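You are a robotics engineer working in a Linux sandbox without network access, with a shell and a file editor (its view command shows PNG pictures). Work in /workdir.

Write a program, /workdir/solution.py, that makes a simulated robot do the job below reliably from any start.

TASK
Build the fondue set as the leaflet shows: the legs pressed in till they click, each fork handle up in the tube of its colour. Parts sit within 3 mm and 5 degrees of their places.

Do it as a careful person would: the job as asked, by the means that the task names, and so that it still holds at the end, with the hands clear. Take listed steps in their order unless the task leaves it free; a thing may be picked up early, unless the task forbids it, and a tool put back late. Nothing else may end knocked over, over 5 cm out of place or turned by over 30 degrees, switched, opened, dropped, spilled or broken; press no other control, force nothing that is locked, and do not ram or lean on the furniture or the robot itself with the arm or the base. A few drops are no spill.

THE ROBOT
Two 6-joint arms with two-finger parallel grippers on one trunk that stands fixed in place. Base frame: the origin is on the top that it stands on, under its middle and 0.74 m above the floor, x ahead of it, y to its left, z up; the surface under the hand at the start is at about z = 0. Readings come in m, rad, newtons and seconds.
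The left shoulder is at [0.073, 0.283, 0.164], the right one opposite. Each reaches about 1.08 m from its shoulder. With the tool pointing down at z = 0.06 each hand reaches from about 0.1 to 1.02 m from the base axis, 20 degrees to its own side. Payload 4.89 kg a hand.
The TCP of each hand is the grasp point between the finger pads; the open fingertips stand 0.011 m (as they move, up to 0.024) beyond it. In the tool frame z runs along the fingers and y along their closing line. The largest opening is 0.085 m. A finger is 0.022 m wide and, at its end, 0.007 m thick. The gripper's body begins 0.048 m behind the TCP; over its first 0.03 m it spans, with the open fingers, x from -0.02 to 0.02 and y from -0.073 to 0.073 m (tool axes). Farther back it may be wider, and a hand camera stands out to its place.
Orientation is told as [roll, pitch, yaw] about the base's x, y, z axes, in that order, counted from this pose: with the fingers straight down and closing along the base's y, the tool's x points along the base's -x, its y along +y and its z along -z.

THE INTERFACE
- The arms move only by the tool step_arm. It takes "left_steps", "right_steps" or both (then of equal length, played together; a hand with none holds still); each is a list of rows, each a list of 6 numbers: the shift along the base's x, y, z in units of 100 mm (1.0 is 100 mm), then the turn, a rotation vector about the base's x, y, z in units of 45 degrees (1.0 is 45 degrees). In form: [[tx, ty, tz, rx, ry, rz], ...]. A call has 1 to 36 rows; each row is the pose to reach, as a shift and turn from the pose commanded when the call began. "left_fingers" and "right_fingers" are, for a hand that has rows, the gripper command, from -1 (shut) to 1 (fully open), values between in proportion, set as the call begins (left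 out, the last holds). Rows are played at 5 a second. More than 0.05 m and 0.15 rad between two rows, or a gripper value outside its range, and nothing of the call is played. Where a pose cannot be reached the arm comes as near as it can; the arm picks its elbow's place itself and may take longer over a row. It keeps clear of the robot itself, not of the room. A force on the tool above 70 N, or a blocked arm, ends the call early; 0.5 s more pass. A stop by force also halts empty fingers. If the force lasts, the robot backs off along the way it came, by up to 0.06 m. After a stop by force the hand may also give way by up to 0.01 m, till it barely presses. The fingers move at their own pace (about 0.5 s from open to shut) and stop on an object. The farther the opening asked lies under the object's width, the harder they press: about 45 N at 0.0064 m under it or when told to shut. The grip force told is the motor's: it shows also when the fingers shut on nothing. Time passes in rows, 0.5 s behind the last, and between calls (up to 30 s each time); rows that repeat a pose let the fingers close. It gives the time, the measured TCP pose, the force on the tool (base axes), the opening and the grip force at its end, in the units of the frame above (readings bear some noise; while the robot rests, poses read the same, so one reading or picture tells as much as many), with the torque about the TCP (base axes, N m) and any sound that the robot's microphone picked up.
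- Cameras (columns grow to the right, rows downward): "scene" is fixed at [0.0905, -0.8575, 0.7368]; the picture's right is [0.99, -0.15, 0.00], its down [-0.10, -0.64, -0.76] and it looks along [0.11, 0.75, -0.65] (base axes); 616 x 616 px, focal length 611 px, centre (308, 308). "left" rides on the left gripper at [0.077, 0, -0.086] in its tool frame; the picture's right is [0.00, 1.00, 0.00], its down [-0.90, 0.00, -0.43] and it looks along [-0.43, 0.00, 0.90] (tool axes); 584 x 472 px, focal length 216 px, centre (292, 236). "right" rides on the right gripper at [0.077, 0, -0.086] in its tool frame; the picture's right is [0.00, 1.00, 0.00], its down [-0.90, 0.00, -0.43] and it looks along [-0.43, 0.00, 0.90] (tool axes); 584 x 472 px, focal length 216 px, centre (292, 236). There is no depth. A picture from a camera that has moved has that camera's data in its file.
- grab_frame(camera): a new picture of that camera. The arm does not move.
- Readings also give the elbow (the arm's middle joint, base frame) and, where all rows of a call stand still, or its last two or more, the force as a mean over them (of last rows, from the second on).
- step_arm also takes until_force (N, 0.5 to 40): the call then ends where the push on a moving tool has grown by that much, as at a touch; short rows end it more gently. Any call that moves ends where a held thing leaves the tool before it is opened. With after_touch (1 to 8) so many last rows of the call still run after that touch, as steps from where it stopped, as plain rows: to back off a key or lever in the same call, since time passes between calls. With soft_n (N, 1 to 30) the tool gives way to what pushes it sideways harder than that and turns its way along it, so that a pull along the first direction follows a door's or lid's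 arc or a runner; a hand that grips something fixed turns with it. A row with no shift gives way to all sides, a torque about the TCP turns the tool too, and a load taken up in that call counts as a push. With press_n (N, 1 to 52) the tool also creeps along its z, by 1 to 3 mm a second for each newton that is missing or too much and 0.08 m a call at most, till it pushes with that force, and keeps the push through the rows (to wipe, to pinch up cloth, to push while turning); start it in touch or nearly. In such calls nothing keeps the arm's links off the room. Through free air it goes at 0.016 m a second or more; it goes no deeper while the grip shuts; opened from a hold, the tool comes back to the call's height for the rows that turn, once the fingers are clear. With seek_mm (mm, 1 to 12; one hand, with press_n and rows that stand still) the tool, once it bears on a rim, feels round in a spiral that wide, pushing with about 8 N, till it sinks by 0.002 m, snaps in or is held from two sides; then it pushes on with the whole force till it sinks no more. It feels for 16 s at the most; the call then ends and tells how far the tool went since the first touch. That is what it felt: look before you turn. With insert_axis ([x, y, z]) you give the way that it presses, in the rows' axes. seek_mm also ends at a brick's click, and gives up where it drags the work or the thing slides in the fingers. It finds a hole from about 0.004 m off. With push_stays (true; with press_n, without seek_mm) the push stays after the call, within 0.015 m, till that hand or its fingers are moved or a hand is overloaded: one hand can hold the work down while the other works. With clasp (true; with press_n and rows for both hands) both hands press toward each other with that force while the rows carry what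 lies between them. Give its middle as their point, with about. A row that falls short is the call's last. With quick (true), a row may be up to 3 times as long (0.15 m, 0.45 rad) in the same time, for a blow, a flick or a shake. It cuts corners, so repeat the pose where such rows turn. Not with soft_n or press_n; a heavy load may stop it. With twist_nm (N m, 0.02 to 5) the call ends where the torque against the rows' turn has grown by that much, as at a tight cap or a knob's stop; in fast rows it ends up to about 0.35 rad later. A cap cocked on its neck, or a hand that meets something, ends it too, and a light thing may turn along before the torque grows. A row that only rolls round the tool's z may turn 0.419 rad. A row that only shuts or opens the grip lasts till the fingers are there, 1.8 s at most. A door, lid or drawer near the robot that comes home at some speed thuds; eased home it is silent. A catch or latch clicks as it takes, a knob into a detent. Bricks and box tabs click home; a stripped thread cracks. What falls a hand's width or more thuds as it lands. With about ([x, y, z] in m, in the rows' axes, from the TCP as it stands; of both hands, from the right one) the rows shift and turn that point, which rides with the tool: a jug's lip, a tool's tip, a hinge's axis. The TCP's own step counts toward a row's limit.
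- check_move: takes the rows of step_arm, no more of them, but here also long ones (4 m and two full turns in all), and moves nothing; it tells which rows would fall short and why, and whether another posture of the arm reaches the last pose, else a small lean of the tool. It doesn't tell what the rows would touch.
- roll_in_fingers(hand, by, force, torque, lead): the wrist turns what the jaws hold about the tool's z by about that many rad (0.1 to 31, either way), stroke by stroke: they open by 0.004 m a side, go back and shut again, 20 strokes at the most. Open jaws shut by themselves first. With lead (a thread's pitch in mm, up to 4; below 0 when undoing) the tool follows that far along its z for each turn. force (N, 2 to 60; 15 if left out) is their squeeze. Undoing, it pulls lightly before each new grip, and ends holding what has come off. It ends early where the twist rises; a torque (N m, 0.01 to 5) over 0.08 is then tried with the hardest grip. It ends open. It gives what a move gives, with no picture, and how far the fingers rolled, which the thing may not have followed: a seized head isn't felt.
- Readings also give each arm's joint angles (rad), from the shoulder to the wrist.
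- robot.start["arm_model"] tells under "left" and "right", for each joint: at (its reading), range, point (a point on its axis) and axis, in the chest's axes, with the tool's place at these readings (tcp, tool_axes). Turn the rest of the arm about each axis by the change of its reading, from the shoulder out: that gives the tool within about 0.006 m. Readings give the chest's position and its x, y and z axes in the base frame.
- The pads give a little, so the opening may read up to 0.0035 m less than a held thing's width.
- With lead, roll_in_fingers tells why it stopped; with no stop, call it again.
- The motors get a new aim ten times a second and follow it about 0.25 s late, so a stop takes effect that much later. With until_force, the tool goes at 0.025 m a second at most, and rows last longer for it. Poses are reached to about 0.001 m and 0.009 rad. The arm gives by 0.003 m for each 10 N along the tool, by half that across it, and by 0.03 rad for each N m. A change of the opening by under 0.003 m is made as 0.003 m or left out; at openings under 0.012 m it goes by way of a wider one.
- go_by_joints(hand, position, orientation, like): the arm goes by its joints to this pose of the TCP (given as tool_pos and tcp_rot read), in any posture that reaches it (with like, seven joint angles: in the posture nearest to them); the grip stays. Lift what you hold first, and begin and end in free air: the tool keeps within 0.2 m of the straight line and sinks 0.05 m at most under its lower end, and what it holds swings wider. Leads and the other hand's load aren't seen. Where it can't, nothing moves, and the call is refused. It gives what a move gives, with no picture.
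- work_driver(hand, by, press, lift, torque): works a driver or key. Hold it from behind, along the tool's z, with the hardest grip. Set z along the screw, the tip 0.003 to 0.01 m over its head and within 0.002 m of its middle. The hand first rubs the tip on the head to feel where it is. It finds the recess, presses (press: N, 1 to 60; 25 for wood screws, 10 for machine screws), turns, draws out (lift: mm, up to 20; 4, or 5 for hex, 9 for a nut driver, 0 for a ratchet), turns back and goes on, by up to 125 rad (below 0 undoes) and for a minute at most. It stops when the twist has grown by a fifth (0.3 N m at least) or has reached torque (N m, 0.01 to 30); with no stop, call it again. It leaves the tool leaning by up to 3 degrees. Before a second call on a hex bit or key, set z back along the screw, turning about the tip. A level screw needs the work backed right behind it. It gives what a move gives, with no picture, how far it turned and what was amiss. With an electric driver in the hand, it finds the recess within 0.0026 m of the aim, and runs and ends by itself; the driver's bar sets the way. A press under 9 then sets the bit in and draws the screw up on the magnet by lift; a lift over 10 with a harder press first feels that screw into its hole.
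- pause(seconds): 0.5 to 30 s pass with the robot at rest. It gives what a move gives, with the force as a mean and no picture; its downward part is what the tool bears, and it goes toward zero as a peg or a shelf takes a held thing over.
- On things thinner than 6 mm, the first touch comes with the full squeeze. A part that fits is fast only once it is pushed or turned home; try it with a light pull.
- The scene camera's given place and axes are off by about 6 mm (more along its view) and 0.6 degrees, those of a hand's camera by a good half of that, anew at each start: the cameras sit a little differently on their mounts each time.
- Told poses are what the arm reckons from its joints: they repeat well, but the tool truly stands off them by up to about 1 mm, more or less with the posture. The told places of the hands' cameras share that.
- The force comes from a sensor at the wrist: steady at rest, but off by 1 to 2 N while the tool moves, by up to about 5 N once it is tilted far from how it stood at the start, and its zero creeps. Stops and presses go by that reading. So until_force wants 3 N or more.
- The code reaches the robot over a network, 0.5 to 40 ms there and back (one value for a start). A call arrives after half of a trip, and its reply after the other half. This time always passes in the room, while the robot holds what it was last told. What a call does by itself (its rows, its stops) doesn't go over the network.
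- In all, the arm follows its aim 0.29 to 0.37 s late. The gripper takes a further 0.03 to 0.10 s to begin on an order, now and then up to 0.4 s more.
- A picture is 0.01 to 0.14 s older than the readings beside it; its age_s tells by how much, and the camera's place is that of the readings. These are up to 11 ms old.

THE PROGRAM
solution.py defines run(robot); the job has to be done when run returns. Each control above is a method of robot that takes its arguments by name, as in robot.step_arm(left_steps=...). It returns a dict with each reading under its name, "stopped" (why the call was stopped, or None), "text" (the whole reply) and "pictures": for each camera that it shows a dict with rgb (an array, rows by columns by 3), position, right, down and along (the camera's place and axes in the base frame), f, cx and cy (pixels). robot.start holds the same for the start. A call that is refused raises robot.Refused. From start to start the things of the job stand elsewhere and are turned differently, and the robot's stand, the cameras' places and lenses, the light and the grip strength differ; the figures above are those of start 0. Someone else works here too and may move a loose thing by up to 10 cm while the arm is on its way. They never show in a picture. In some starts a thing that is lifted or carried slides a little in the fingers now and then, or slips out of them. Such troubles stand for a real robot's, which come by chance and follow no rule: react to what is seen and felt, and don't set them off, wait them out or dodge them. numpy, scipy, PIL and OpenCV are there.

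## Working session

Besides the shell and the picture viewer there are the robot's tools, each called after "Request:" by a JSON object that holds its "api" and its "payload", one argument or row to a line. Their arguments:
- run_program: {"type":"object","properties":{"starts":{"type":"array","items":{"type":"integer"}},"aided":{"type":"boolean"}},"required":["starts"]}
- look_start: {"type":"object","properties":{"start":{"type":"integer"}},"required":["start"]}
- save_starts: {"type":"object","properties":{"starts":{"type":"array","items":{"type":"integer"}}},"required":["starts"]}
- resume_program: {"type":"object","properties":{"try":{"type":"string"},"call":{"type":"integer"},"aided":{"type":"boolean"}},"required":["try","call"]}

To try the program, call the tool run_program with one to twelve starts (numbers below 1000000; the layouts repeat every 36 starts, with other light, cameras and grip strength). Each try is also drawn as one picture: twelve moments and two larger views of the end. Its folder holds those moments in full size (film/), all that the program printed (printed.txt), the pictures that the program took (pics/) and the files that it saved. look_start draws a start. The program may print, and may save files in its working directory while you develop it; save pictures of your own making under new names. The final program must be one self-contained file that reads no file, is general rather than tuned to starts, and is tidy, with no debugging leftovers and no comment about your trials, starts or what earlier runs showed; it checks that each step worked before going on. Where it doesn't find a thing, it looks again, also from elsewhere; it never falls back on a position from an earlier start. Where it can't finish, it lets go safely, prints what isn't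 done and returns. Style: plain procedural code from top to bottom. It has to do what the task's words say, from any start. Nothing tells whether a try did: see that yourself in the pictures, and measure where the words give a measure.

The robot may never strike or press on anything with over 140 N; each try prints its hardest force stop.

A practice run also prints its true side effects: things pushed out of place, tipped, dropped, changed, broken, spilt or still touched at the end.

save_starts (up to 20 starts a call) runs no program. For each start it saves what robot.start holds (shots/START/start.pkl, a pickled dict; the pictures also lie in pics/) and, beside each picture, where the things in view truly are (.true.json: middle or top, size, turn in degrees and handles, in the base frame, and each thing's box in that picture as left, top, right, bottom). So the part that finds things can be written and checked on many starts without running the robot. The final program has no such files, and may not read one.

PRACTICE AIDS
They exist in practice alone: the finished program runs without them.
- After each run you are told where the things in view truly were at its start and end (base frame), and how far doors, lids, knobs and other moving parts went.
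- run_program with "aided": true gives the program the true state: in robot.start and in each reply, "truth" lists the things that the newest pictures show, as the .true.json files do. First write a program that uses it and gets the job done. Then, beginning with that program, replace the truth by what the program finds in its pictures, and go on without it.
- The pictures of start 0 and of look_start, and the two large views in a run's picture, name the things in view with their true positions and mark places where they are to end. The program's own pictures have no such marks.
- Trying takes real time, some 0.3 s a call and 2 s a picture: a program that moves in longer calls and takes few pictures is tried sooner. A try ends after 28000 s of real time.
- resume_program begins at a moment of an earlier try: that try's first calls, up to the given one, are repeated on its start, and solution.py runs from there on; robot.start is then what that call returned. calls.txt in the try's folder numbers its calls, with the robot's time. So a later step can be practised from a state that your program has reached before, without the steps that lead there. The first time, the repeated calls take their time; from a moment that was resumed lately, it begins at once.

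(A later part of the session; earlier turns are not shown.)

```bash
cd /workdir && cat dev/src/54_find.py
```

```text
# ---------------------------------------------------------------- finding the things

TABLE = ((-0.06, -0.78), (0.62, 0.78))
NEARBY = grid(*square(0.01), 0.0025)
CLOSE_BY = grid(*square(0.001), 0.001)
LEANS = np.radians(np.arange(-3, 3.1, 0.75))
PERIOD = {"board": 2 * np.pi, "ring": 2 * np.pi / 3, "pot": np.pi}
# How well an outline has to show, from afar and from close by; plain shapes are easily mistaken.
LEAST_RATING = {"board": 0.24, "cup": 0.42, "tin": 0.18, "crown": 0.24,
                "leg": 0.6, "ring": 0.45, "pot": 0.2, "fork": 0.36}
LEAST_SCORE = {"board": 0.17, "cup": 0.33, "tin": 0.27, "crown": 0.27,
               "leg": 0.45, "ring": 0.4, "pot": 0.24, "fork": 0.27}
GOOD_RATING = {kind: least + 0.08 for kind, least in LEAST_RATING.items()}


def plain_outline(name):
    """The outline that a part has however it is turned."""
    plain = {"ring": "round ring", "pot": "round pot", "leg": "racked leg", "fork": name.replace("fork", "handle")}
    return plain.get(kind_of(name), name)


def full_outline(name, pose, racked=False):
    prefix = "lying " if name in RODS + DRUMS and lying(pose) else "racked " if racked else ""
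    return prefix + (name if name in FORKS else kind_of(name))


def variants_of(kind):
    """The turns and leans, about a standing thing's plain outline, that it may have."""
    if kind == "fork":
        return [shift(z=0.16) @ turn("x", a) @ turn("y", b) @ shift(z=-0.16) for a in LEANS for b in LEANS]
    if kind in PERIOD:
        return [turn("z", yaw) for yaw in np.arange(-0.5, 0.5, 0.04 / PERIOD[kind]) * PERIOD[kind]]
    return [np.eye(4)]


def best_variant(pose, variants, merit):
    return max((pose @ variant for variant in variants), key=merit)


def rating(views, outline, pose, offsets=NEARBY, unseen=0.0):
    """How well the outline shows near the pose; near views count more, and where none shows it, it rates as unseen."""
    scores, shares = np.array([(score.max(), share.mean()) for score, share in
                               (agreement(view, OUTLINES[outline], pose, offsets) for view in views)]).T
    distances = np.array([np.linalg.norm(view["told"][:3, 3] - pose[:3, 3]) for view in views])
    weights = (shares * 0.5 / np.maximum(distances, 0.3)) ** 2
    return (scores @ weights + 0.3 * unseen) / (weights.sum() + 0.3)


def distinct(found):
    """The finds, each a rating and a pose, with the best first and none of them twice."""
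    kept = []
    for find in sorted(found, key=lambda find: -find[0]):
        if all(apart(find[1], other[1]) > 0.015 for other in kept):
            kept.append(find)
    return kept


def sightings(views, outline, origin, area=TABLE):
    """Where on the table the outline may be, posed like the origin, as (rating, pose, view), the likeliest first."""
    found, key = [], (outline, origin.tobytes())
    for view in views:
        if key not in view["spots"]:
            view["spots"][key] = search(view, OUTLINES[outline], origin, *area, 0.004)
        found += [(rating(views, outline, pose), pose, view) for pose in view["spots"][key]]
    return distinct(found)


def refine(name, views, outline, pose, reaches=(4, 3, 2, 1.5, 1.5)):
    """Fits a standing thing to the pictures."""
    kind = kind_of(name)
    lean = {"leg": 0.008, "fork": 0.02}.get(kind, 0.0)
    return fit(views, OUTLINES[outline], pose, [0.004, 0.004, 0, lean, lean, 0.04 * (kind in PERIOD)], reaches=reaches)


def refine_fallen(name, views, outline, pose, slack, reaches=(4, 3, 2, 1.5, 1.5)):
    """Fits a part to the pictures with its height and slope left free."""
    slacks = slack * np.array([1, 1, 1, 12, 12, 12 * (name in PERIOD)])
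    return fit(views, OUTLINES[outline], pose, slacks, pose @ shift(z=BULK[kind_of(name)]), reaches)


def settle_fallen(name, views, pose):
    """The rating and pose of a fallen part that is roughly at this pose, whichever way round it lies."""
    kind, bulk = kind_of(name), shift(z=BULK[kind_of(name)])
    flip = bulk @ turn("x", np.pi) @ inverse(bulk)
    outline = plain_outline(name) if name in PERIOD else full_outline(name, pose)
    pose = refine_fallen(name, views, outline, pose, 0.01, (8, 6, 5, 4, 3, 2))
    if name in DRUMS:
        pose = max(pose, pose @ flip, key=lambda pose: rating(views, name + " face", pose, CLOSE_BY, unseen=0.2))
    else:
        variants = [np.eye(4), flip] if name in RODS and lying(pose) else variants_of(kind)
        pose = best_variant(pose, variants, lambda pose: rating(views, full_outline(name, pose), pose, CLOSE_BY))
    pose = refine_fallen(name, views, full_outline(name, pose), pose, 0.004, (2, 2, 1.5))
    return rating(views, full_outline(name, pose), pose, CLOSE_BY) * is_possible(name, pose), pose


def find_board(views):
    """The board's rating and pose, starting from its collar and from each of its tubes."""
    known, options = state["where"].get("board"), []
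    if known is not None:
        clear = [without_parts(view) for view in views]
        options = [(rating(clear, "board", known, unseen=GOOD_RATING["board"]), known)]
        if options[0][0] >= GOOD_RATING["board"]:
            return options[0]
    for outline, spot in [("collar", (0, 0))] + [(colour + " tube", spot) for colour, spot in TUBES.items()]:
        for _, pose, view in sightings(views, outline, shift())[:2]:
            poses = [pose @ variant @ shift(-spot[0], -spot[1]) for variant in variants_of("board")]
            pose = max(poses, key=lambda pose: agreement(view, OUTLINES["board"], pose, NEARBY[::10] / 3)[0].max())
            clear = [without_parts(view, pose) for view in views]
            pose = refine("board", clear, "board", pose)
            options.append((rating(clear, "board", pose), pose))
    return max(options, key=lambda option: option[0])


def doubt(name, pose):
    """What is taken off a rating at a place where a close look has found nothing."""
    return 0.1 * sum(apart(pose, missed) < 0.03 for missed in state["missed"][name])


def find_part(name, views, taken):
    """The rating and pose of a loose part that is where it was, or stands clear of the blocks that are taken."""
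    kind, known, racked = kind_of(name), state["where"].get(name), name in RODS

    def is_free(pose):
        return block_gaps(np.array([[*pose[:2, 3], 0, 0]]), taken) > 0.7 * SIZE[kind][0]

    options = [(0.0, None)]
    if known is not None and (name in state["fallen"] or is_free(known)):
        options = [(rating(views, full_outline(name, known, in_rack(name)), known, unseen=GOOD_RATING[kind]), known)]
    if options[0][0] >= GOOD_RATING[kind]:
        return options[0]
    for score, pose, _ in sightings(views, plain_outline(name), shift(z=RACK_FLOOR * racked)):
        if len(options) < 4 and is_free(pose):
            pose = refine(name, views, plain_outline(name), pose, (3, 2, 2)) if not racked else pose
            if kind in PERIOD:
                pose = best_variant(pose, variants_of(kind), lambda pose: rating(views, kind, pose, NEARBY))
            score = np.sqrt(max(score, 0) * max(rating(views, full_outline(name, pose, racked), pose), 0))
            options.append((score - doubt(name, pose), pose))
    return max(options, key=lambda option: option[0])


def is_possible(name, pose):
    """Whether a fallen part can be there: it isn't sunk in the table, and it isn't a tube or another rod."""
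    where, kind = state["where"], kind_of(name)
    others = [block for rod in RODS if rod in where and rod != name for block in blocks_of(rod, where[rod])]
    foot, bulk, top = apply(pose, [[0, 0, 0], [0, 0, BULK[kind]], [0, 0, SIZE[kind][1]]])
    room = block_gaps(np.array([[*bulk, 0]]), blocks_of("board", where["board"]) + others)
    return min(foot[2], top[2]) > -0.012 and (name not in RODS or room > 0.003)


def on_side(kind, level):
    """The ways, up to half a turn, in which a part can lie on its side at this height."""
    return [flat_pose(0, 0, yaw, level + SIZE[kind][0]) @ turn("y", np.pi / 2) @ shift(z=-BULK[kind])
            for yaw in np.radians(np.arange(0, 180, 10))]


def aslant(foot):
    """The ways in which a rod can stand or lean with its foot at this point."""
    return [shift(*foot) @ turn("z", yaw) @ turn("y", lean)
            for lean, count in ((0, 1), (0.25, 6), (0.5, 12), (0.8, 16), (1.15, 20))
            for yaw in np.arange(count) * 2 * np.pi / count]


def landings_of(name):
    """The ways in which a part that has slipped may have landed, as (outline, pose, area of its level shifts)."""
    kind, slip = kind_of(name), state["slipped"][kind_of(name)]
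    if name in RODS:
        poses = [(pose, TABLE) for pose in on_side(kind, 0.007)]
        poses += [(pose, square(0.14)) for pose in aslant([*slip[:2, 3], BOARD_TOP])]
        if "pot" in state["aboard"]:
            pot = state["where"]["pot"]
            poses += [(pose, square(0.056)) for pose in aslant(apply(pot, [0, 0, POT_FLOOR]))]
            poses += [(pot @ pose, square(0.08)) for pose in on_side(kind, SIZE["pot"][1])]
        return [((name if name in FORKS else kind) + " bar", pose, area) for pose, area in poses]
    landings = [(plain_outline(name), shift(z=level), TABLE) for level in np.arange(0.0, 0.12, 0.02)]
    if name in DRUMS:
        on_top = shift(z=SIZE[kind][1] + 0.007) @ turn("x", np.pi)
        landings += [("lying " + name, pose, TABLE) for pose in on_side(kind, 0.007)[::2] + [on_top]]
    return landings


def find_fallen(name, views):
    """Where a part that has slipped may be, even aslant on other things, as (rating, pose), the likeliest first."""
    def merit(score, pose):
        return score - doubt(name, pose) - 0.4 * max(apart(pose, state["slipped"][kind_of(name)]) - 0.3, 0), pose

    found = [merit(score, pose) for landing in landings_of(name) for score, pose, _ in sightings(views, *landing)]
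    options = []
    for _, pose in sorted(found, key=lambda sighting: -sighting[0]):
        if len(options) < 30 and is_possible(name, pose):
            options.append(merit(*settle_fallen(name, views, pose)))
    return distinct(options)


def set_board(pose):
    state["where"]["board"] = pose
    state["where"].update({name: pose @ on_board for name, on_board in state["aboard"].items()})


def forget(name):
    state["where"].pop(name, None)
    state["aboard"].pop(name, None)
    state["fallen"].discard(name)


def push_back_leaflet(blocks):
    """The leaflet stands behind everything that has been seen on the table."""
    far = max(x + abs(np.cos(yaw)) * length + abs(np.sin(yaw)) * width + rounding
              for x, _, yaw, length, width, rounding, _ in blocks)
    state["where"]["leaflet"] = shift(max(far, state["where"].get("leaflet", shift())[0, 3]))


def dropped_into_place(name, views):
    """Whether a rod that has slipped stands in its socket or tube after all."""
    if name not in RODS or name in state["where"] or kind_of(name) not in state["slipped"]:
        return False
    pose = target_of(name)
    return rating(views, full_outline(name, pose, name in LEGS), pose) - doubt(name, pose) > LEAST_RATING[kind_of(name)]


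def find_things(views):
    """Notes where the board and the loose parts are, forgets those that are gone, and gives those not seen well."""
    where, doubtful = state["where"], []
    score, pose = find_board(views)
    if score >= LEAST_RATING["board"]:
        set_board(pose)
    if "board" not in where:
        return doubtful
    taken = blocks_of("board", where["board"])
    for name in sorted(PARTS, key=lambda name: name in LEGS and name not in where):
        if dropped_into_place(name, views):
            note_aboard(name, target_of(name))
        if name in state["aboard"]:
            continue
        score, pose = find_part(name, views, np.array(taken))
        # What has slipped may have landed any way up, a leg even on its foot, so a new place needs a closer look.
        landed = kind_of(name) in state["slipped"] and pose is not where.get(name)
        if landed or score < GOOD_RATING[kind_of(name)]:
            doubtful.append(name)
        found = score >= LEAST_RATING[kind_of(name)] and not (landed and name in LEGS)
        if not found or pose is not where.get(name):
            forget(name)
        if found and name not in state["fallen"]:
            if name in RODS and name not in where:
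                where[name + "'s rack"] = pose
            where[name] = pose
            taken += blocks_of(name, pose)
    push_back_leaflet(taken)
    return doubtful


def without_parts(view, board=None, load=None):
    """The view without the parts on the board and the carried one, for a clear look at the board."""
    board = state["where"]["board"] if board is None else board
    parts = [(name, board @ on_board) for name, on_board in state["aboard"].items()] + ([load] if load else [])
    return masked(view, [part_shape(name, pose) for name, pose in parts])


def score_of(view, outline, pose):
    return agreement(view, OUTLINES[outline], pose)[0][0]


def upright(pose, pivot=0.0):
    """The pose of a leaning part once it is set upright about the point of its axis at this height."""
    return flat_pose(*apply(pose, [0, 0, pivot])[:2], yaw_of(pose), pose[2, 3])


def in_rack(name):
    rack, pose = state["where"].get(name + "'s rack"), state["where"].get(name)
    if rack is None or pose is None or lying(pose):
        return False
    return np.linalg.norm(rack[:3, 3] - pose[:3, 3]) < 0.02


def stance(name, pose):
    """The pose in which a part is gripped: a fallen one as it lies, any other upright."""
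    if lying(pose) and not upside_down(pose):
        return pose @ turn("z", np.arctan2(-pose[2, 1], -pose[2, 0]))
    return pose if name in state["fallen"] else upright(pose, 0.018 * in_rack(name))


def locate(name, views, guess, span=0.014, any_turn=False):
    """The pose of a part that is near the guess, from close views, the nearest last; None if it isn't there."""
    kind, view, outline = kind_of(name), views[-1], full_outline(name, guess, in_rack(name))
    if name == "pot" and not any_turn:
        # From the grasp the handles are hardly in view, so the turn stays as it was seen from above.
        outline = "round pot"
    if name in RODS and name in state["aboard"]:
        return locate_top(name, view, guess)
    if name in state["fallen"]:
        pose = refine_fallen(name, views, outline, guess, 0.0005)
    elif name in RODS and len(views) > 1:
        pose = refine(name, views, outline, guess)
    else:
        views = [view]
        pose = search(view, OUTLINES[plain_outline(name)], upright(guess), *square(span), 0.001)[0]
        if kind in PERIOD:
            pose = refine(name, views, plain_outline(name), pose)
        if any_turn or name in FORKS:
            pose = best_variant(pose, variants_of(kind),
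                                lambda pose: agreement(view, OUTLINES[outline], pose, NEARBY[::10] / 10)[0].max())
        pose = refine(name, views, outline, pose)
    if name in RODS and lean_of(pose) < 0.015:
        # So slight a lean can't last: the rod stands flat on its foot.
        pose = upright(pose, SIZE[kind][1] / 2)
        pose = fit(views, OUTLINES[outline], pose, [0.002, 0.002, 0, 0, 0, 0], reaches=(4, 2, 1.5))
    return pose if score_of(view, outline, pose) > LEAST_SCORE[kind] else None


def locate_top(name, view, guess):
    """The pose of a leg or fork whose foot is held where the guess has it; None if its top isn't seen."""
    outline, guess, height = full_outline(name, guess, name in LEGS), upright(guess), SIZE[kind_of(name)][1]
    foot, tops = shift(*guess[:3, 3]), grid(*square(0.08), 0.0025)
    tops = tops[np.linalg.norm(tops, axis=1) < 0.08]
    scores, _ = agreement(view, OUTLINES[outline], guess, height * tops, OUTLINES[outline][:, 2] / height)
    x, y, _ = tops[scores.argmax()]
    pose = foot @ small_pose([0, 0, 0, -y, x, 0]) @ inverse(foot) @ guess
    pose = fit([view], OUTLINES[outline], pose, [0.0001, 0.0001, 0, 0.01, 0.01, 0], foot, (2, 2, 1.5, 1.5))
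    return pose if score_of(view, outline, pose) > LEAST_SCORE[kind_of(name)] else None


def locate_board(view, load=None):
    """Corrects the board's pose from a close view; tells whether it was where it had been."""
    view, outline = without_parts(view, load=load), OUTLINES["board"]
    pose = search(view, outline, state["where"]["board"], *square(0.006), 0.001)[0]
    share = agreement(view, outline, pose)[1][0]
    pose = fit([view], outline, pose, [0.002, 0.002, 0, 0, 0, 0.006 if share > 0.4 else 0.001])
    if score_of(view, "board", pose) < LEAST_SCORE["board"] * min(1, 2 * share):
        return False
    set_board(pose)
    return True


def held_pose(name, view, tool, in_tool):
    """Where the part is in the fingers now; it may have slid or swung between the pads."""
    outline, before, by_rim = state["held outline"], tool @ in_tool, name in ("ring", "pot")
    score = agreement(view, outline, before)[0][0]
    if name in RODS and score > 0.2:
        # Seen nearly end on, a rod suits many poses, so it counts as slid only if it hardly shows where it was.
        return in_tool
    pivot = flat_pose(*tool[:2, 3], np.arctan2(-tool[0, 1], tool[1, 1]), tool[2, 3])
    slides = 0.00075 * np.stack(np.meshgrid(np.arange(-8, 9), [0], np.arange(-20, 5)), -1).reshape(-1, 3)
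    slides, options = slides @ pivot[:3, :3].T, []
    for swing in np.radians(np.arange(-5, 6)):
        pose = pivot @ turn("y", swing) @ inverse(pivot) @ before
        scores = agreement(view, outline, pose, slides)[0] - 12 * np.linalg.norm(slides, axis=1) - 2 * abs(swing)
        options.append((scores.max(), shift(*slides[scores.argmax()]) @ pose))
    slack = [0.002, 0.0003, 0.002, 0.03 if by_rim else 0.002, 0.012, 0.015 * by_rim]
    pose = max(options, key=lambda option: option[0])[1]
    pose = fit([view], outline, pose, slack, pivot, (2, 2, 1.5) if name in RODS else (4, 3, 2, 1.5))
    gain = agreement(view, outline, pose)[0][0] - score
    return inverse(tool) @ pose if gain > (0.2 if name in RODS else 0.06) else in_tool
```

```bash
cd /workdir && cat dev/src/60_grasp.py dev/src/70_survey.py
```

```text
# ---------------------------------------------------------------- choosing a grasp

# For each kind: the width between the pads, the opening on the way in, the height of the fingertips over the
# part's underside, the level distance of the grasp from its axis, and the lifts at pick-up and over its place.
GRIP = {"cup": (0.056, 0.070, 0.0115, 0.0, 0.08, 0.075), "tin": (0.047, 0.064, 0.023, 0.0, 0.08, 0.07),
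        "crown": (0.056, 0.070, 0.003, 0.0, 0.08, 0.06), "leg": (0.014, 0.034, 0.058, 0.0, 0.07, 0.06),
        "ring": (0.021, 0.040, 0.0015, 0.066, 0.10, 0.04), "pot": (0.005, 0.030, 0.040, 0.0648, 0.09, 0.06),
        "fork": (0.013, 0.042, 0.150, 0.0, 0.07, 0.09)}
TOUCHING = {"tin": ("cup",), "crown": ("tin", "cup"), "pot": ("ring",)}
TILTS = np.radians([0, 12, -12, 24, -24, 36, -36])
CAMERA_PLACE = np.array([0.077, 0.0, -0.086, 1.0])


def tool_on(kind, yaw, tilt):
    """The tool's pose in the frame of an upright part that it grips, at this yaw and tilt about its closing line."""
    width, _, tips, offset = GRIP[kind][:4]
    height = tips + fingertip_reach(width) * np.cos(tilt)
    if kind not in ("leg", "fork", "pot"):
        height += 0.011 * abs(np.sin(tilt))
    return turn("z", yaw) @ shift(0, offset, height) @ turn("y", tilt) @ DOWNWARD


def grasps_on(kind):
    """All the grasps worth trying on an upright part, each with a cost."""
    grasps = []
    for tilt in TILTS:
        if abs(tilt) > 0.45 and kind in ("crown", "ring") or abs(tilt) > 0.3 and kind == "ring":
            continue
        # The pot's wall has 32 flats; gripped between two of them, it would turn as the pads close.
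        for yaw in np.radians(np.arange(0, 360, 11.25 if kind == "pot" else 15)):
            if kind == "pot" and abs(np.cos(yaw)) < 0.45:
                continue
            grasp = tool_on(kind, yaw, tilt)
            if kind in ("ring", "pot"):
                grasps.append((shift(*(-2 * grasp[:2, 3])) @ grasp, 6 * abs(tilt)))
            grasps.append((grasp, 6 * abs(tilt)))
    return grasps


def side_grasp(kind, along, angle):
    """A grasp on a lying rod, at this angle from its top end, with the pads' lowest corners just under its axis."""
    corner = shift(0.011 if angle < 1.6 else -0.011, 0, -fingertip_reach(GRIP[kind][0]))
    return shift(0.005, 0, along) @ turn("y", -angle) @ DOWNWARD @ corner


def side_grasps(kind, stays_lying):
    """Grasps on a lying rod, each with a cost; to stand the rod up, the tool comes in on a slant from its top end."""
    places = [(along, 20 * abs(along - BULK[kind] - 0.015)) for along in BULK[kind] + np.arange(-0.025, 0.036, 0.01)]
    if not stays_lying:
        return [(side_grasp(kind, along, angle), cost + 3 * abs(angle - 0.8))
                for along, cost in places if along > 0.045 for angle in np.radians(np.arange(30, 63, 8))]
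    if kind == "fork":
        places += [(along, 4 - 20 * along) for along in np.arange(0.03, STEM_TOP - 0.02, 0.014)]
    return [(side_grasp(kind, along, angle) @ turn("z", roll), cost + 3 * abs(angle - 1.6) + (roll > 0))
            for along, cost in places for angle in np.radians([90, 75, 105, 55, 125]) for roll in (0, np.pi)]


def width_at(name, grasp):
    """The width that the pads close on."""
    by_stem = name in FORKS and apply(grasp, [0, 0, 0.02])[2] < STEM_TOP - 0.005
    return STEM_WIDTH if by_stem else GRIP[kind_of(name)][0]


def drawn_out(name, tool):
    """The pose of the tool that grips a fallen rod, once it has drawn the rod out from under the ring and the pot."""
    where, balls = state["where"], balls_of(kind_of(name))
    cover = [block for part in ("ring", "pot") if part in state["aboard"] for block in blocks_of(part, where[part])]
    balls = balls[apply(where[name], balls[:, :3])[:, 2] < SEAT["ring"]]
    if name not in RODS or not lying(where[name]) or not cover or not len(balls):
        return tool
    way = unit(where[name][:3, 2] * [1, 1, 0])
    way *= np.sign(way @ (tool - where["board"])[:3, 3])
    shifts = np.array([shift(*length * way) for length in np.arange(0.0, 0.2, 0.01)])
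    return shifts[np.argmax(block_gaps(balls_at(shifts @ where[name], balls), cover) > 0.003)] @ tool


def tumbled_grasps(kind, pose, target):
    """Grasps on a drum that is on its side or upside down, each with a cost; slanting ones give it a quarter turn."""
    middle = np.pi / 4 if abs(lean_of(pose) - lean_of(target)) > 0.8 else 0.0 if upside_down(pose) else np.pi / 2
    near_tips = shift(z=0.008 - fingertip_reach(GRIP[kind][0]))
    centre = shift(z=0.017 if middle == np.pi / 4 else 0.012)
    grasps = [(centre @ turn("y", -middle - change) @ DOWNWARD @ near_tips @ turn("z", roll), 3 * abs(change))
              for change in np.radians([0, 10, -10]) for roll in (0, np.pi)]
    if not upside_down(pose):
        return grasps
    return [(spin @ shift(z=SIZE[kind][1]) @ turn("x", np.pi) @ grasp, cost)
            for spin in same_looking(kind)[::2] for grasp, cost in grasps]


def same_looking(kind):
    """The turns about its axis that leave a part as it was."""
    count = {"ring": 3, "pot": 2}.get(kind, 24)
    return [turn("z", 2 * np.pi * k / count) for k in range(count)]


def pose_costs(hand, poses, lift, gap, load, touching):
    """How awkward it is to come down to each of these tool poses; infinite where it can't be done."""
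    low, high = free_swing(hand)
    cost = np.zeros(len(poses))
    for height in (0.0, lift):
        postures = postures_of(hand, raised(poses, height))
        room, among_things = clearance(hand, postures, gap, load, touching)
        cost += 40 * np.maximum(0.025 - room, 0) + 60 * np.maximum(0.012 - among_things, 0)
        cost += 0.1 * np.nan_to_num(postures[:, 5]) ** 2 / 2 + 4 * np.maximum(np.nan_to_num(postures[:, 1]) - 0.65, 0)
        cost += 10 * np.maximum(0.2 - np.nan_to_num(postures[:, 1]), 0)
        cost[(room < 0) | (among_things < 0) | ~((postures[:, 0] > low) & (postures[:, 0] < high))] = np.inf
    return cost


def best_release(hand, name, in_tool, target):
    """The tool poses that put a held part at the target, as (cost, pose), the best first."""
    kind = kind_of(name)
    spins = [np.eye(4)] if name in RODS and lying(target) else same_looking(kind)
    poses = np.array([target @ spin @ inverse(in_tool) for spin in spins])
    costs = pose_costs(hand, poses, GRIP[kind][5], GRIP[kind][1], (name, in_tool), TOUCHING.get(kind, ()) + (name,))
    return [(costs[k], poses[k]) for k in np.argsort(costs) if np.isfinite(costs[k])]


def view_costs(name, hand, tools):
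    """Extra costs of tool poses at a part: for a hidden foot, a lean that the pads leave, and a grasp used before."""
    pose, costs = state["where"][name], 8 * abs(tools[:, 2, 1])
    if name not in state["fallen"]:
        sight = ball_row(tools[:, :3] @ CAMERA_PLACE, raised(pose, 0.035)[None, :3, 3], 14, 0.005)[:, :-3]
        costs += 2.0 * (block_gaps(sight, table_blocks((name,))) < 0) + 40 * abs(tools[:, :2, 0] @ pose[:2, 2])
    for tried_hand, tried in state["tried"][name]:
        near = np.exp(-np.linalg.norm(tools[:, :2, 3] - tried[:2, 3], axis=1) / 0.015) if lying(pose) else 1.0
        costs += 1.5 * near * np.maximum(tools[:, :3, 0] @ tried[:3, 0], 0) ** 2 * (1 + (hand == tried_hand))
    return costs


def opening_for(name):
    """The fingers' opening on the way in; beside a lying rod there may be little room."""
    return 0.022 if name in RODS and lying(state["where"][name]) else GRIP[kind_of(name)][1]


def choose_grasp(name, target):
    """The hand, the grasp (in the part's frame) and the trip with which the part can be taken to the target."""
    kind, where = kind_of(name), stance(name, state["where"][name])
    width, _, _, _, lift, over = GRIP[kind]
    if not lying(where):
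        grasps = grasps_on(kind)
    else:
        grasps = side_grasps(kind, lying(target)) if name in RODS else tumbled_grasps(kind, where, target)
    picks, shortlist, touching = np.array([where @ grasp for grasp, _ in grasps]), [], TOUCHING.get(kind, ()) + (name,)
    for hand in HANDS:
        costs = pose_costs(hand, picks, lift, opening_for(name), None, touching) + view_costs(name, hand, picks)
        if name in RODS and lying(where):
            drawn = np.array([drawn_out(name, raised(pick, 0.01)) for pick in picks])
            costs += 0.2 * pose_costs(hand, drawn, lift - 0.01, width, None, touching)
        costs += [extra + 5 * (hand not in state["calibrated"]) for _, extra in grasps]
        options, releases = [], {}
        for k in np.argsort(costs)[:np.isfinite(costs).sum()]:
            if len(options) > 8 and costs[k] > min(option[0] for option in options):
                break
            grasp = grasps[k][0]
            key = k if kind in ("ring", "pot") or lying(where) else round(grasp[2, 0], 3)
            if key not in releases:
                releases[key] = best_release(hand, name, inverse(grasp), target)
            options += [(costs[k] + cost, hand, grasp, pose) for cost, pose in releases[key][:1]]
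        shortlist += sorted(options, key=lambda option: option[0])[:12:2]
    for _, hand, grasp, release in sorted(shortlist, key=lambda option: option[0]):
        pick = where @ grasp
        trip = plan_trip(hand, [([raised(pick, lift), pick], FULL_GAP, None),
                                ([raised(release, over), release], width, (name, inverse(grasp)))])
        if trip is not None:
            return hand, grasp, trip
    return None


def resting_pose(kind, quarters):
    """How a part rests on the table when it is tipped over by this many quarter turns."""
    radius, height = SIZE[kind]
    return shift(z=radius if quarters == 1 else height / 2) @ turn("y", quarters * np.pi / 2) @ shift(z=-height / 2)


def has_way_on(name, spot):
    """Whether the part could go on from this spot: to its place or, if tumbled, a quarter turn nearer to upright."""
    origin, state["where"][name] = state["where"][name], spot
    righted = shift(*spot[:2, 3]) @ resting_pose(kind_of(name), int(upside_down(spot)))
    choice = choose_grasp(name, righted if name not in RODS and lying(spot) else target_of(name))
    state["where"][name] = origin
    return choice is not None


def choose_stopover(name):
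    """A clear spot on the table from which an awkwardly placed part can go on, and the grasp to get it there."""
    kind, origin = kind_of(name), state["where"][name]
    quarters = lying(origin) * (1 + upside_down(origin))
    for rest in [1] if name in RODS else sorted({max(quarters - 1, 0), quarters}):
        spots = np.array([flat_pose(x, y, yaw) @ resting_pose(kind, rest)
                          for x, y, _ in grid((0.18, -0.42), (0.46, 0.42), 0.07)
                          for yaw in np.radians(np.arange(0, 360, 45))])
        rooms = block_gaps(balls_at(spots, balls_of(kind)), table_blocks((name,))[:-1])
        ways = np.linalg.norm(spots[:, :3, 3] - origin[:3, 3], axis=1)
        merits = np.minimum(rooms, 0.08) - 0.04 * ways - 0.1 * abs(spots[:, 0, 3] - 0.32)
        merits += 0.02 * np.random.default_rng(len(state["tried"][name])).random(len(spots))
        for k in [k for k in np.argsort(-merits) if rooms[k] > 0.03][:30]:
            choice = choose_grasp(name, spots[k])
            if choice and has_way_on(name, spots[k]):
                return choice, spots[k]
    return None, None


# ---------------------------------------------------------------- looking round

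def vantage(hand, swing, reach, height, sixth):
    """A tool pose to look from, raised as far as the things under it ask."""
    swing = np.clip(swing, *free_swing(hand, 0.15))
    postures = np.array([[swing, reach, height + more, 0, np.pi / 2, sixth] for more in np.arange(0, 0.25, 0.03)])
    return skeleton(hand, postures[np.argmax(clearance(hand, postures, FULL_GAP)[1] > 0.025)])["poses"]


def look_round(hand, swing, reach, heights):
    """Up to three views from one spot, with the wrist turned between them."""
    views = []
    for sixth, height in zip(np.sign(posture_now(hand)[5] + 1e-9) * np.array([2.0, 0.0, -2.0]), heights):
        if travel(hand, vantage(hand, swing, reach, height, sixth), FULL_GAP):
            views.append(look(hand))
    return views


def look_closely(hand, spot, higher=0.0):
    """Views of a spot on the table from close by."""
    swing, reach = postures_of(hand, shift(*spot[:2]) @ DOWNWARD)[0, :2]
    if not np.isfinite(swing):
        return []
    return look_round(hand, swing, np.clip(reach, 0.24, 0.7), np.array([0.13, 0.2, 0.13]) + higher)


def note_landed(name, pose):
    """Notes where a part has come to rest: upright on the table or in its rack, or else as fallen."""
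    forget(name)
    rack, level = state["where"].get(name + "'s rack"), lean_of(pose) < 0.1
    if level and rack is not None and apart(rack, pose) < 0.008:
        pose = flat_pose(*pose[:2, 3], 0, RACK_FLOOR)
    elif level and name not in RODS and apply(pose, [0, 0, SIZE[name][1]])[2] < SIZE[name][1] + 0.004:
        pose = flat_pose(*pose[:2, 3], yaw_of(pose))
    else:
        state["fallen"].add(name)
    state["where"][name] = pose
    push_back_leaflet(blocks_of(name, pose))


def trace_fallen(name, views):
    """Looks closely at the places where a part that has slipped may lie, and notes it where it is found."""
    least = max(LEAST_RATING[kind_of(name)], 0.35)
    for score, guess in find_fallen(name, views)[:3]:
        if score < 0.6 * least:
            return
        spot, pose = apply(guess, [0, 0, BULK[kind_of(name)]]), guess
        for hand in sorted(HANDS, key=lambda hand: abs(np.linalg.norm(spot - state["base"][hand]) - 0.45)):
            close = look_closely(hand, spot)
            if len(close) > 1:
                score, pose = settle_fallen(name, close, guess)
                break
        if score > least:
            return note_landed(name, pose)
        state["missed"][name].append(guess)


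def draw_back():
    """Raises both hands, with the arms drawn in."""
    for hand in HANDS:
        now = posture_now(hand)
        travel(hand, vantage(hand, np.clip(now[0], -0.8, 0.7), 0.3, 0.36, now[5]), FULL_GAP)


def survey(wanted):
    """Looks for the board and the loose parts, from more spots till the wanted ones are found."""
    views, state["lost"] = [], False
    draw_back()
    for swing, reach, height in ((None, 0.3, 0.36), (0.0, 0.45, 0.33), (0.6, 0.28, 0.28), (-0.5, 0.28, 0.28)):
        for hand in HANDS:
            views += look_round(hand, posture_now(hand)[0] if swing is None else swing, reach, [height] * 3)
        for name in find_things(views) if views else []:
            if name in wanted and kind_of(name) in state["slipped"]:
                trace_fallen(name, views)
        if all(name in state["where"] for name in wanted):
            break


def calibrate(hand):
    """Learns how the camera sits on the hand, from views of the board; tells whether that worked."""
    board = state["where"]["board"]
    for higher in (0.0, 0.08):
        views = [without_parts(view) for view in look_closely(hand, board[:3, 3], higher)]
        if len(views) >= 2:
            pose = fit(views, OUTLINES["board"], board, [0.005, 0.005, 0, 0, 0, 0.03],
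                       reaches=(10, 8, 6, 4, 3, 2, 1.5, 1.5), mount_slack=0.003)
            if rating(views, "board", pose, np.zeros((1, 3))) > 0.4:
                set_board(pose)
                state["calibrated"].add(hand)
                return True
            state["mount"][hand] = np.eye(4)
    return False


def calibrate_hands():
    """Calibrates the cameras that still need it, as far as the arms can swing over the board."""
    for hand in HANDS:
        low, high = free_swing(hand)
        in_reach = low - 0.3 < postures_of(hand, state["where"]["board"] @ DOWNWARD)[0, 0] < high + 0.3
        if hand not in state["calibrated"] and in_reach and not calibrate(hand):
            survey(PARTS)
            calibrate(hand)
```

```bash
cd /workdir && cat dev/src/80_work.py dev/src/90_run.py; cat dev/e18.py; cat dev/debug.py
```

```text
# ---------------------------------------------------------------- taking a part and putting it in its place

# The height over its seat at which a part is still clear of what takes it.
ENTRY = {"cup": 0.012, "tin": 0.024, "crown": 0.016, "leg": 0.024, "ring": 0.014, "pot": 0.016, "fork": 0.060}
DOWN = [0, 0, -1]
# A fork stands on so small a foot that it often tips against its tube's rim when it is let go.
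FORK_PLACINGS = 20


def place_of(name):
    """A part's place in the board's frame."""
    kind = kind_of(name)
    spot = SOCKETS[LEGS.index(name)] if kind == "leg" else TUBES[name.split()[0]] if kind == "fork" else (0, 0)
    return shift(*spot, SEAT[kind])


def target_of(name):
    """Where to put a part; tin and crown go halfway toward the part that takes them."""
    holder = state["aboard"].get({"tin": "cup", "crown": "tin"}.get(name), np.eye(4))
    return state["where"]["board"] @ shift(*holder[:2, 3] / 2) @ place_of(name)


def note_aboard(name, pose):
    state["where"][name], state["aboard"][name] = pose, inverse(state["where"]["board"]) @ pose
    state["fallen"].discard(name)


def holding(hand):
    return abs(gap_of(hand) - state["width"]) < 0.0035


def let_go(name, hand):
    set_fingers(hand, GRIP[kind_of(name)][1])
    state["held"] = ()
    rise(hand, 0.07, step=0.02, rest=1)


def lose(name, hand):
    """Opens the hand, takes it up and notes that a part which isn't on the board has to be looked for."""
    if state["held"]:
        state["slipped"][kind_of(name)] = state["aim"][hand]
    let_go(name, hand)
    if name not in state["aboard"]:
        forget(name)
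        state["lost"] = True


def note_missing(name, hand):
    """Notes that a part isn't where it was thought to be; if that was on the board, it has fallen."""
    state["missed"][name].append(state["where"][name])
    if name in state["aboard"]:
        state["slipped"][kind_of(name)] = state["aim"][hand]
    state["lost"] = True
    forget(name)


def between_pads(in_tool):
    """A rod's pose in the tool frame once the pads have pressed it flat between them."""
    axis = in_tool[:3, 2]
    pose = small_pose([0, 0, 0, *np.cross(axis, unit(axis * [1, 0, 1]))]) @ shift(*-in_tool[:3, 3]) @ in_tool
    return shift(in_tool[0, 3], 0, in_tool[2, 3]) @ pose


def grip(name, hand, grasp, view):
    """Takes hold of the part that the hand is above and sets it upright; gives its pose in the tool frame, or None."""
    kind, where = kind_of(name), state["where"]
    planned, pose = stance(name, where[name]), locate(name, [view], where[name], any_turn=True)
    if pose is None:
        return note_missing(name, hand)
    where[name] = pose
    if np.linalg.norm(turn_between(stance(name, pose), planned)) > 0.15:
        return None
    pick = stance(name, pose) @ grasp
    straight(hand, raised(pick, GRIP[kind][4] - 0.01), gap=opening_for(name))
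    arrived = straight(hand, pick, step=0.005, rest=2, until_force=8)
    if not arrived and name in state["fallen"] and tool_pose(hand)[2, 3] < pick[2, 3] + 0.003:
        arrived = rise(hand, 0.001, rest=2)
    seen = locate(name, [view, look(hand)], pose)
    if seen is None or np.linalg.norm((stance(name, seen) @ grasp - pick)[:2, 3]) > 0.005:
        state["missed"][name].append(pose)
        return lose(name, hand)
    where[name] = seen
    if not arrived:
        return let_go(name, hand)
    set_fingers(hand, 0.0)
    state["width"] = width_at(name, grasp)
    if not holding(hand):
        note_missing(name, hand)
        return let_go(name, hand)
    view, tool, outline = look(hand), tool_pose(hand), "round pot" if name == "pot" else full_outline(name, seen)
    pose = tool @ between_pads(inverse(tool) @ seen) if name in RODS else locate(name, [view], seen, 0.006)
    if pose is None:
        return lose(name, hand)
    state["held outline"] = OUTLINES[outline]
    if name in RODS:
        state["held outline"] = as_seen(view, OUTLINES[outline if lying(pose) else "held " + outline], pose)
    in_tool, state["held"] = inverse(tool) @ pose, (name,)
    where[name] = pose if name in state["fallen"] else stance(name, pose)
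    if name in RODS:
        straight(hand, where[name] @ inverse(in_tool), step=0.002, rest=2)
    return in_tool


def lift_out(name, hand):
    """Lifts the gripped part; tells whether it came free and is still in the hand."""
    kind, pick = kind_of(name), state["aim"][hand]
    free, clear = True, drawn_out(name, pick)
    if apart(clear, pick) > 0:
        free = all(straight(hand, raised(pose, 0.01), step=0.004, until_force=6) for pose in (pick, clear))
    free = free and (name not in RODS or straight(hand, raised(clear, 0.03), step=0.004, until_force=6))
    if not free and holding(hand) and name in LEGS and name in state["aboard"]:
        state["done"].add(name)
    if free:
        straight(hand, raised(clear, GRIP[kind][4]), step=0.015, rest=1)
    if not holding(hand):
        return lose(name, hand)
    if free and in_rack(name):
        free = agreement(look(hand), OUTLINES[kind + " hole"], state["where"][name], 0.4 * NEARBY)[0].max() > 0.3
    if not free:
        straight(hand, pick, step=0.004, until_force=6)
        if name not in state["fallen"]:
            return let_go(name, hand)
        state["missed"][name].append(state["where"][name])
        return lose(name, hand)
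    state["aboard"].pop(name, None)
    return True


def carry(name, hand, in_tool, target):
    """Takes the held part to above the target; gives how it is turned against the target, or None."""
    for _, release in best_release(hand, name, in_tool, target)[:12:3]:
        above = raised(release, GRIP[kind_of(name)][5])
        if holding(hand) and travel(hand, [above, release], load=(name, in_tool)):
            return inverse(target) @ release @ in_tool
    return None


def lower(name, hand, release):
    """Lowers the held part onto its seat, feeling round if it lands on a rim; tells whether it got there."""
    low_enough = release[2, 3] + (0.5 if name in FORKS else 0.35) * ENTRY[kind_of(name)]
    straight(hand, raised(release, -0.016), step=0.002, until_force=5)
    if holding(hand) and tool_pose(hand)[2, 3] > low_enough:
        play(hand, [state["aim"][hand]] * 2, press_n=8, seek_mm=4, insert_axis=DOWN)
        rise(hand, 0.002)
        straight(hand, shift(*state["aim"][hand][:2, 3] - release[:2, 3], -0.016) @ release, step=0.002, until_force=5)
    return tool_pose(hand)[2, 3] < low_enough and holding(hand)


def set_down(name, hand, in_tool, spot):
    """Sets the held part down at this spot, or else where the hand is; it will have to be looked at again."""
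    spin = carry(name, hand, in_tool, spot)
    if spin is None and holding(hand):
        rise(hand, -0.4, step=0.01, until_force=5)
    arrived = spin is not None and lower(name, hand, spot @ spin @ inverse(in_tool))
    lose(name, hand)
    if arrived:
        note_landed(name, spot)


def put(name, hand, in_tool):
    """Brings the held part onto its seat and keeps hold of it; tells whether that worked. If not, it is put back."""
    kind = kind_of(name)
    for _ in range(3):
        spin = carry(name, hand, in_tool, target_of(name))
        if spin is None:
            break
        for _ in range(2):
            view, tool = look(hand), tool_pose(hand)
            in_tool = held_pose(name, view, tool, in_tool)
            in_place = locate_board(view, (name, tool @ in_tool))
            release = target_of(name) @ spin @ inverse(in_tool)
            if not in_place or not straight(hand, raised(release, ENTRY[kind]), step=0.005, rest=1, until_force=6):
                break
        else:
            if lower(name, hand, release):
                return True
        if not holding(hand):
            if in_place:
                note_aboard(name, target_of(name))
            break
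        rise(hand, max(raised(release, GRIP[kind][5])[2, 3] - state["aim"][hand][2, 3], 0.01), step=0.01)
        if not in_place:
            score, board = find_board([masked(look(hand), [part_shape(name, tool_pose(hand) @ in_tool)])])
            if score < LEAST_RATING["board"]:
                break
            set_board(board)
    set_down(name, hand, in_tool, stance(name, state["where"][name]))
    return False


def press_home(name, hand, clicks):
    """Presses a leg into its socket with the shut fingers on its point; tells whether it clicked."""
    if state["clicks"] == clicks:
        set_fingers(hand, 0.024)
        tool = state["aim"][hand].copy()
        clear = 0.005 + 0.011 * np.sin(lean_of(tool))
        tool[:3, 3] = apply(target_of(name), [0, 0, SIZE["leg"][1] + clear]) - fingertip_reach(0.0) * tool[:3, 2]
        straight(hand, tool, step=0.015)
        set_fingers(hand, 0.0)
        rise(hand, -clear - 0.006, step=0.002, until_force=6)
    for force in (20, 35, 50):
        if state["clicks"] == clicks:
            play(hand, [state["aim"][hand]] * 3, press_n=force, insert_axis=DOWN)
    rise(hand, 0.0001)
    return state["clicks"] > clicks


def offset_of(name):
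    """How far the middle of a part on the board is from where it belongs."""
    middle = shift(z=SIZE[kind_of(name)][1] / 2)
    return apart(state["aboard"][name] @ middle, place_of(name) @ middle)


def check_place(name, view):
    """Looks whether a part on the board stands in its place, and notes where it is."""
    pose = locate(name, [view], state["where"][name], any_turn=True) if locate_board(view) else None
    # A fork that lies across its tube can look somewhat like one that stands in it.
    if pose is None or name in FORKS and score_of(view, name, pose) < 0.37:
        return False
    note_aboard(name, pose)
    askew = abs(wrapped(yaw_of(state["aboard"][name]), PERIOD[name])) if name in PERIOD else 0.0
    # A fork that won't stay upright is left resting against its tube's rim in the end.
    limit = 0.0025 if name not in FORKS else 0.002 if state["placings"].count(name) < FORK_PLACINGS else 0.007
    return offset_of(name) < limit and askew < 0.05


def install(name, hand, grasp, stopover):
    """One attempt at a part, with the hand above it; tells whether the part is in its place now."""
    view = look(hand)
    if name in state["aboard"] and name not in LEGS and check_place(name, view):
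        return True
    state["tried"][name].append((hand, state["aim"][hand]))
    in_tool, clicks = grip(name, hand, grasp, view), state["clicks"]
    in_tube = name in FORKS and name in state["aboard"]
    if in_tool is None or not (in_tube or lift_out(name, hand)):
        return False
    if stopover is not None:
        set_down(name, hand, in_tool, stopover)
        return False
    if not (in_tube or put(name, hand, in_tool)):
        return False
    note_aboard(name, target_of(name))
    state["placings"].append(name)
    if name in FORKS:
        state["tried"][name].clear()
    # The fingers can't press a leg from a steep slant; it is gripped anew for that.
    can_press = -state["aim"][hand][2, 2] > 0.78
    clicked = name in LEGS and (state["clicks"] > clicks or can_press) and press_home(name, hand, clicks)
    let_go(name, hand)
    return clicked if name in LEGS else check_place(name, look(hand))


# ---------------------------------------------------------------- the job

STAGES = (("cup",), ("tin",), ("crown",), LEGS, ("ring",), ("pot",), FORKS)
TOLERANCE = 0.003


def start_up(robot):
    state.clear()
    state.update(robot=robot, reading=robot.start, where={}, aboard={}, done=set(), held=(), clicks=0, placings=[],
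                 width=0.0, slipped={}, fallen=set(), lost=False,
                 tried={name: [] for name in PARTS}, missed={name: [] for name in PARTS},
                 mount={hand: np.eye(4) for hand in HANDS}, calibrated=set(),
                 base={hand: np.array(robot.start["arm_model"][hand]["point"][0]) * [1, 1, 0] for hand in HANDS})
    state["aim"] = {hand: tool_pose(hand) for hand in HANDS}


def still_to_do(names):
    """The parts that aren't in place; those that will stand in a shoulder's way come last."""
    def room(name):
        return min(apart(target_of(name), shift(*base)) for base in state["base"].values())
    return sorted((name for name in names if name not in state["done"]), key=room, reverse=True)


def attempt(names):
    """Makes one attempt at the first of these parts that is in sight and in reach; tells whether there was one."""
    for name in names:
        if name not in state["where"]:
            continue
        tumbled = name not in RODS and lying(state["where"][name])
        choice, stopover = None if tumbled else choose_grasp(name, target_of(name)), None
        if not choice and name not in state["aboard"] and (name not in RODS or lying(state["where"][name])):
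            choice, stopover = choose_stopover(name)
        if choice:
            hand, grasp, trip = choice
            if not take_trip(hand, trip, FULL_GAP):
                state["tried"][name].append((hand, stance(name, state["where"][name]) @ grasp))
                draw_back()
            elif install(name, hand, grasp, stopover):
                state["done"].add(name)
            return True
    return False


def do_stage(names):
    """Puts these parts in place, in any order; tells whether that worked."""
    calibrate_hands()
    idle = 0
    for _ in range(6 + sum(FORK_PLACINGS + 4 if name in FORKS else 6 for name in names)):
        if not still_to_do(names) or idle > 2:
            break
        if idle or state["lost"]:
            survey(names)
        idle = 0 if attempt(still_to_do(names)) else idle + 1
    return not still_to_do(names)


def build():
    survey(PARTS)
    if "board" not in state["where"]:
        return
    if not all(do_stage(names) for names in STAGES):
        return
    for _ in range(3):
        # A last look at the parts that later moves could have disturbed, till none needs touching.
        placings = len(state["placings"])
        state["done"] -= {"pot", *FORKS}
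        if not do_stage(("pot", *FORKS)) or len(state["placings"]) == placings:
            return


def run(robot):
    start_up(robot)
    if all(unfold(hand) for hand in HANDS):
        build()
        draw_back()
    left_over = [name for names in STAGES for name in names if name not in state["done"] or offset_of(name) > TOLERANCE]
    if left_over:
        print("Not done; these parts are not in place: " + ", ".join(left_over))
    else:
        print("The fondue set is built.")
# ---- development probe: every fork is dropped once, somewhere along its carry
CAP=1500; FORK_PLACINGS=1; STAGES=(LEGS,('ring',),('pot',),FORKS)
_dropped=set(); _follow=follow
def follow(hand,route,gap=None):
    name=state['held'][0] if state['held'] else None
    if name in FORKS and name not in _dropped and gap_of(hand)<.02:
        _dropped.add(name); rng=np.random.default_rng(int(abs(state['robot'].start['right_tool_pos'][0]*1e4))+len(_dropped)*1000)
        P=skeleton(hand,route)['poses']; way=np.r_[0,np.cumsum(np.linalg.norm(np.diff(P[:,:3,3],axis=0),axis=1))]
        k=max(2,int(np.searchsorted(way,way[-1]*min(rng.uniform(.4,1.1),1)))+1)
        _follow(hand,route[:k]); A=state['aim'][hand]; v=(P[min(k,len(P)-1)]-P[k-2])[:3,3]*[1,1,0]; v=unit(v)*.03*(np.linalg.norm(v)>.004)
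        play(hand,[shift(*v)@A,shift(*v*1.5)@A],.026); dbg('DROPPED',name,'carry',_fmt(state['aim'][hand]))
        play(hand,[state['aim'][hand]]*3); play(hand,[raised(state['aim'][hand],.03)]*4,0.0)
        return False
    return _follow(hand,route,gap)
def build():
    survey(PARTS)
    all(do_stage(names) for names in STAGES)

# ======== development wrapper (not part of the final program)
import pickle, time as _time, sys as _sys, traceback as _tb
_CAP=int(globals().get("CAP",900)); _CPU=_CAP*.6; _LOG=[]; _OUT=open('notes.txt','w')
def dbg(*a): print(*a,file=_OUT,flush=True)
def _caller(skip=('look','play','_play','straight','follow','set_fingers','take_trip','travel','<genexpr>','<listcomp>','w','step_arm','grab_frame','_caller')):
    f=_sys._getframe(1)
    while f and f.f_code.co_name in skip: f=f.f_back
    return f"{f.f_code.co_name}:{f.f_lineno}"
def _fmt(x):
    if isinstance(x,np.ndarray) and x.shape==(4,4):
        return '<%.1f %.1f %.1f y%.1f l%.1f>'%(*x[:3,3]*1000,np.degrees(yaw_of(x)),np.degrees(lean_of(x)))
    if isinstance(x,np.ndarray): return str(np.round(x,3).tolist()) if x.size<8 else 'arr'
    if isinstance(x,dict): return 'v%s'%x['id'] if 'id' in x else '{'+', '.join(f'{k}:{_fmt(v)}' for k,v in x.items())+'}'
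    if isinstance(x,(list,tuple)): return '['+' '.join(_fmt(v) for v in x[:12])+']'
    if isinstance(x,(float,np.floating)): return '%.4g'%x
    return str(x)
class _Proxy:
    def __init__(s,r): s.r=r; s.start=r.start; s.Refused=r.Refused; s.n=0
    def __getattr__(s,k): return getattr(s.r,k)
    def step_arm(s,**k):
        if s.n>_CAP or _time.process_time()>_CPU: raise RuntimeError('cap')
        try: r=s.r.step_arm(**k)
        except s.Refused as e: dbg('REFUSED',_caller(),e); raise
        s.n+=1; h='left' if 'left_steps' in k else 'right'
        extra=[l[:60] if 'as much as was asked' in l else l for l in r['text'].split('\n') if not l.startswith(('stops so far','time','left_','right_','chest','left joints','right joints'))]
        o={a:b for a,b in k.items() if 'steps' not in a and a!='insert_axis'}
        dbg(f"   #{s.n} {_caller()} {h[0]} t={r['time']} p={r[h+'_tool_pos']} F={r[h+'_contact_force']} g={r[h+'_finger_gap']}",_fmt(o) if o else '',extra or '')
        return r
    def go_by_joints(s,**k):
        try: r=s.r.go_by_joints(**k)
        except s.Refused as e: dbg('REFUSED joints',e); raise
        s.n+=1; dbg('   joints',k['hand'],r['time'],np.round(k['like'],2).tolist(),'->',r[k['hand']+'_joint angles'],r['stopped']); return r
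    def grab_frame(s,camera):
        r=s.r.grab_frame(camera=camera); s.n+=1; p=dict(r['pictures'][camera]); f=f"v{len(_LOG):03d}.png"
        cv2.imwrite(f,p.pop('rgb')[:,:,::-1])
        _LOG.append(dict(file=f,tag=_caller()+' '+str(state.get('doing','')),hand=camera,pic=p,tool=tool_pose(camera),gap=gap_of(camera),truth=r.get('truth',[]),call=s.n,
                         q={h:posture_now(h) for h in HANDS},base=state['base'],mount=dict(state['mount']),where=dict(state['where']),aboard=dict(state['aboard']),held=state.get('held'),fallen=set(state['fallen'])))
        pickle.dump(_LOG,open('log.pkl','wb'))
        return r
_look=look
def look(hand):
    v=_look(hand); v['id']=len(_LOG)-1; return v
def _truth_near(P,name):
    k=kind_of(name); word={'pot':'caquelon'}.get(k,k)
    C=next((c for c in ([t for t in e['truth'] if t['name'].endswith(word) and (k!='fork' or t['name'].split()[0]==name.split()[0])] for e in _LOG[:-7:-1]) if c),[])
    if not C: return ''
    c=apply(P,[0,0,SIZE[k][1]/2 if k in SIZE else .0357]); t=min(C,key=lambda t:np.linalg.norm(t['centre']-c))
    e=(c-t['centre'])*1000; per={'ring':120,'pot':180,'board':360}.get(k)
    return 'ERR %.1f %.1f %.1f'%tuple(e)+(' yaw %.1f'%wrapped(np.degrees(yaw_of(P))-t['yaw'],per) if per else '')+f" tilt {t['tilt']}"
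def _trace(name):
    f=globals().get(name)
    if f is None: return
    def w(*a,**k):
        if name in _OPEN: dbg('>>>',name,_fmt(a))
        if name in ('install',): state['doing']=a[0]
        t0=_time.process_time(); r=f(*a,**k); dt=_time.process_time()-t0
        P=[x for x in (r if isinstance(r,tuple) else (r,)) if isinstance(x,np.ndarray) and x.shape==(4,4)]
        N=[x for x in a if isinstance(x,str) and x not in HANDS]
        dbg('<<<' if name in _OPEN else ' ',name,'' if name in _OPEN else _fmt(a),'->',_fmt(r),_truth_near(P[0],N[0]) if P and N and name in _ERR else '','(%.1fs)'%dt if dt>1 else '')
        return r
    globals()[name]=w
_OPEN=('install','survey','calibrate')
_ERR=()
for _n in _OPEN+_ERR+('find_things','choose_stopover','lower','grip','lift_out','put','press_home','check_place'): _trace(_n)
_hp=held_pose
def held_pose(name,view,tool,in_tool):
    r=_hp(name,view,tool,in_tool); o=state['held outline']
    dbg('  held_pose',name,_fmt(view),'score %.2f -> %.2f'%(agreement(view,o,tool@in_tool)[0][0],agreement(view,o,tool@r)[0][0]),'' if r is in_tool else 'SLID '+_fmt(((tool@r)[:3,3]-(tool@in_tool)[:3,3])*1000),_fmt(tool@r),_truth_near(tool@r,name)); return r
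_lb=locate_board
def locate_board(view,load=None):
    r=_lb(view,load); B=state['where']['board']; a=agreement(without_parts(view,load=load),OUTLINES['board'],B)
    dbg('  board',_fmt(view),r,'score %.2f share %.2f'%(a[0][0],a[1][0]),_truth_near(B,'board')); return r
_lo=locate
def locate(name,views,*a,**k):
    P=_lo(name,views,*a,**k); view=views[-1]
    dbg('  locate',name,_fmt(view),None if P is None else 'score %.2f '%score_of(view,full_outline(name,P,in_rack(name)),P)+_fmt(P)+' '+_truth_near(P,name)); return P
_lt=locate_top
def locate_top(name,view,*a):
    P=_lt(name,view,*a)
    if name not in state['aboard'] or _sys._getframe(1).f_code.co_name=='grip': dbg('  top',name,_fmt(view),None if P is None else 'score %.2f '%score_of(view,full_outline(name,P,name in LEGS),P)+_fmt(P)+' '+_truth_near(P,name))
    return P
_fp=find_part
def find_part(name,*a):
    r=_fp(name,*a); dbg('  find',name,_fmt(r)); return r
_ff=find_fallen
def find_fallen(name,*a):
    t0=_time.process_time(); r=_ff(name,*a); dbg('  fallen',name,_fmt(r[:3]),_truth_near(r[0][1],name),'(%.1fs)'%(_time.process_time()-t0)); return r
_sf=settle_fallen
def settle_fallen(name,*a):
    r=_sf(name,*a)
    if _sys._getframe(1).f_code.co_name=='trace_fallen': dbg('  inspected',name,_fmt(r),_truth_near(r[1],name))
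    return r
_fb=find_board
def find_board(*a):
    r=_fb(*a); dbg('  find board',_fmt(r)); return r
def _final(robot):
    T={}
    for e in _LOG:
        for t in e['truth']:
            if t['name']!='stand leg': T[t['name']]=t
    if 'basalt board' not in T: return
    b=T['basalt board']; B=inverse(flat_pose(*b['centre'][:2],np.radians(b['yaw']))); out=[]
    for n,t in T.items():
        if 'rack' in n or n in('leaflet','basalt board'): continue
        c=n.split()[0]; p=apply(B,t['centre'])[:2]-TUBES.get(c,(0,0))
        out.append('%s %.1f/%d'%(n.split()[-1 if c not in TUBES else 0][:3],np.linalg.norm(p)*1000,t['tilt'])+('/y%d'%wrapped(t['yaw']-b['yaw'],180) if c=='enamel' else ''))
    dbg('FINAL',*out)
_run=run
def run(robot):
    try: _run(_Proxy(robot))
    except Exception as e: dbg(_tb.format_exc()); print('EXCEPTION',repr(e))
    finally:
        if state.get('robot') is not None: _final(robot)
        dbg('cpu',_time.process_time(),_fmt(state.get('where')))
```

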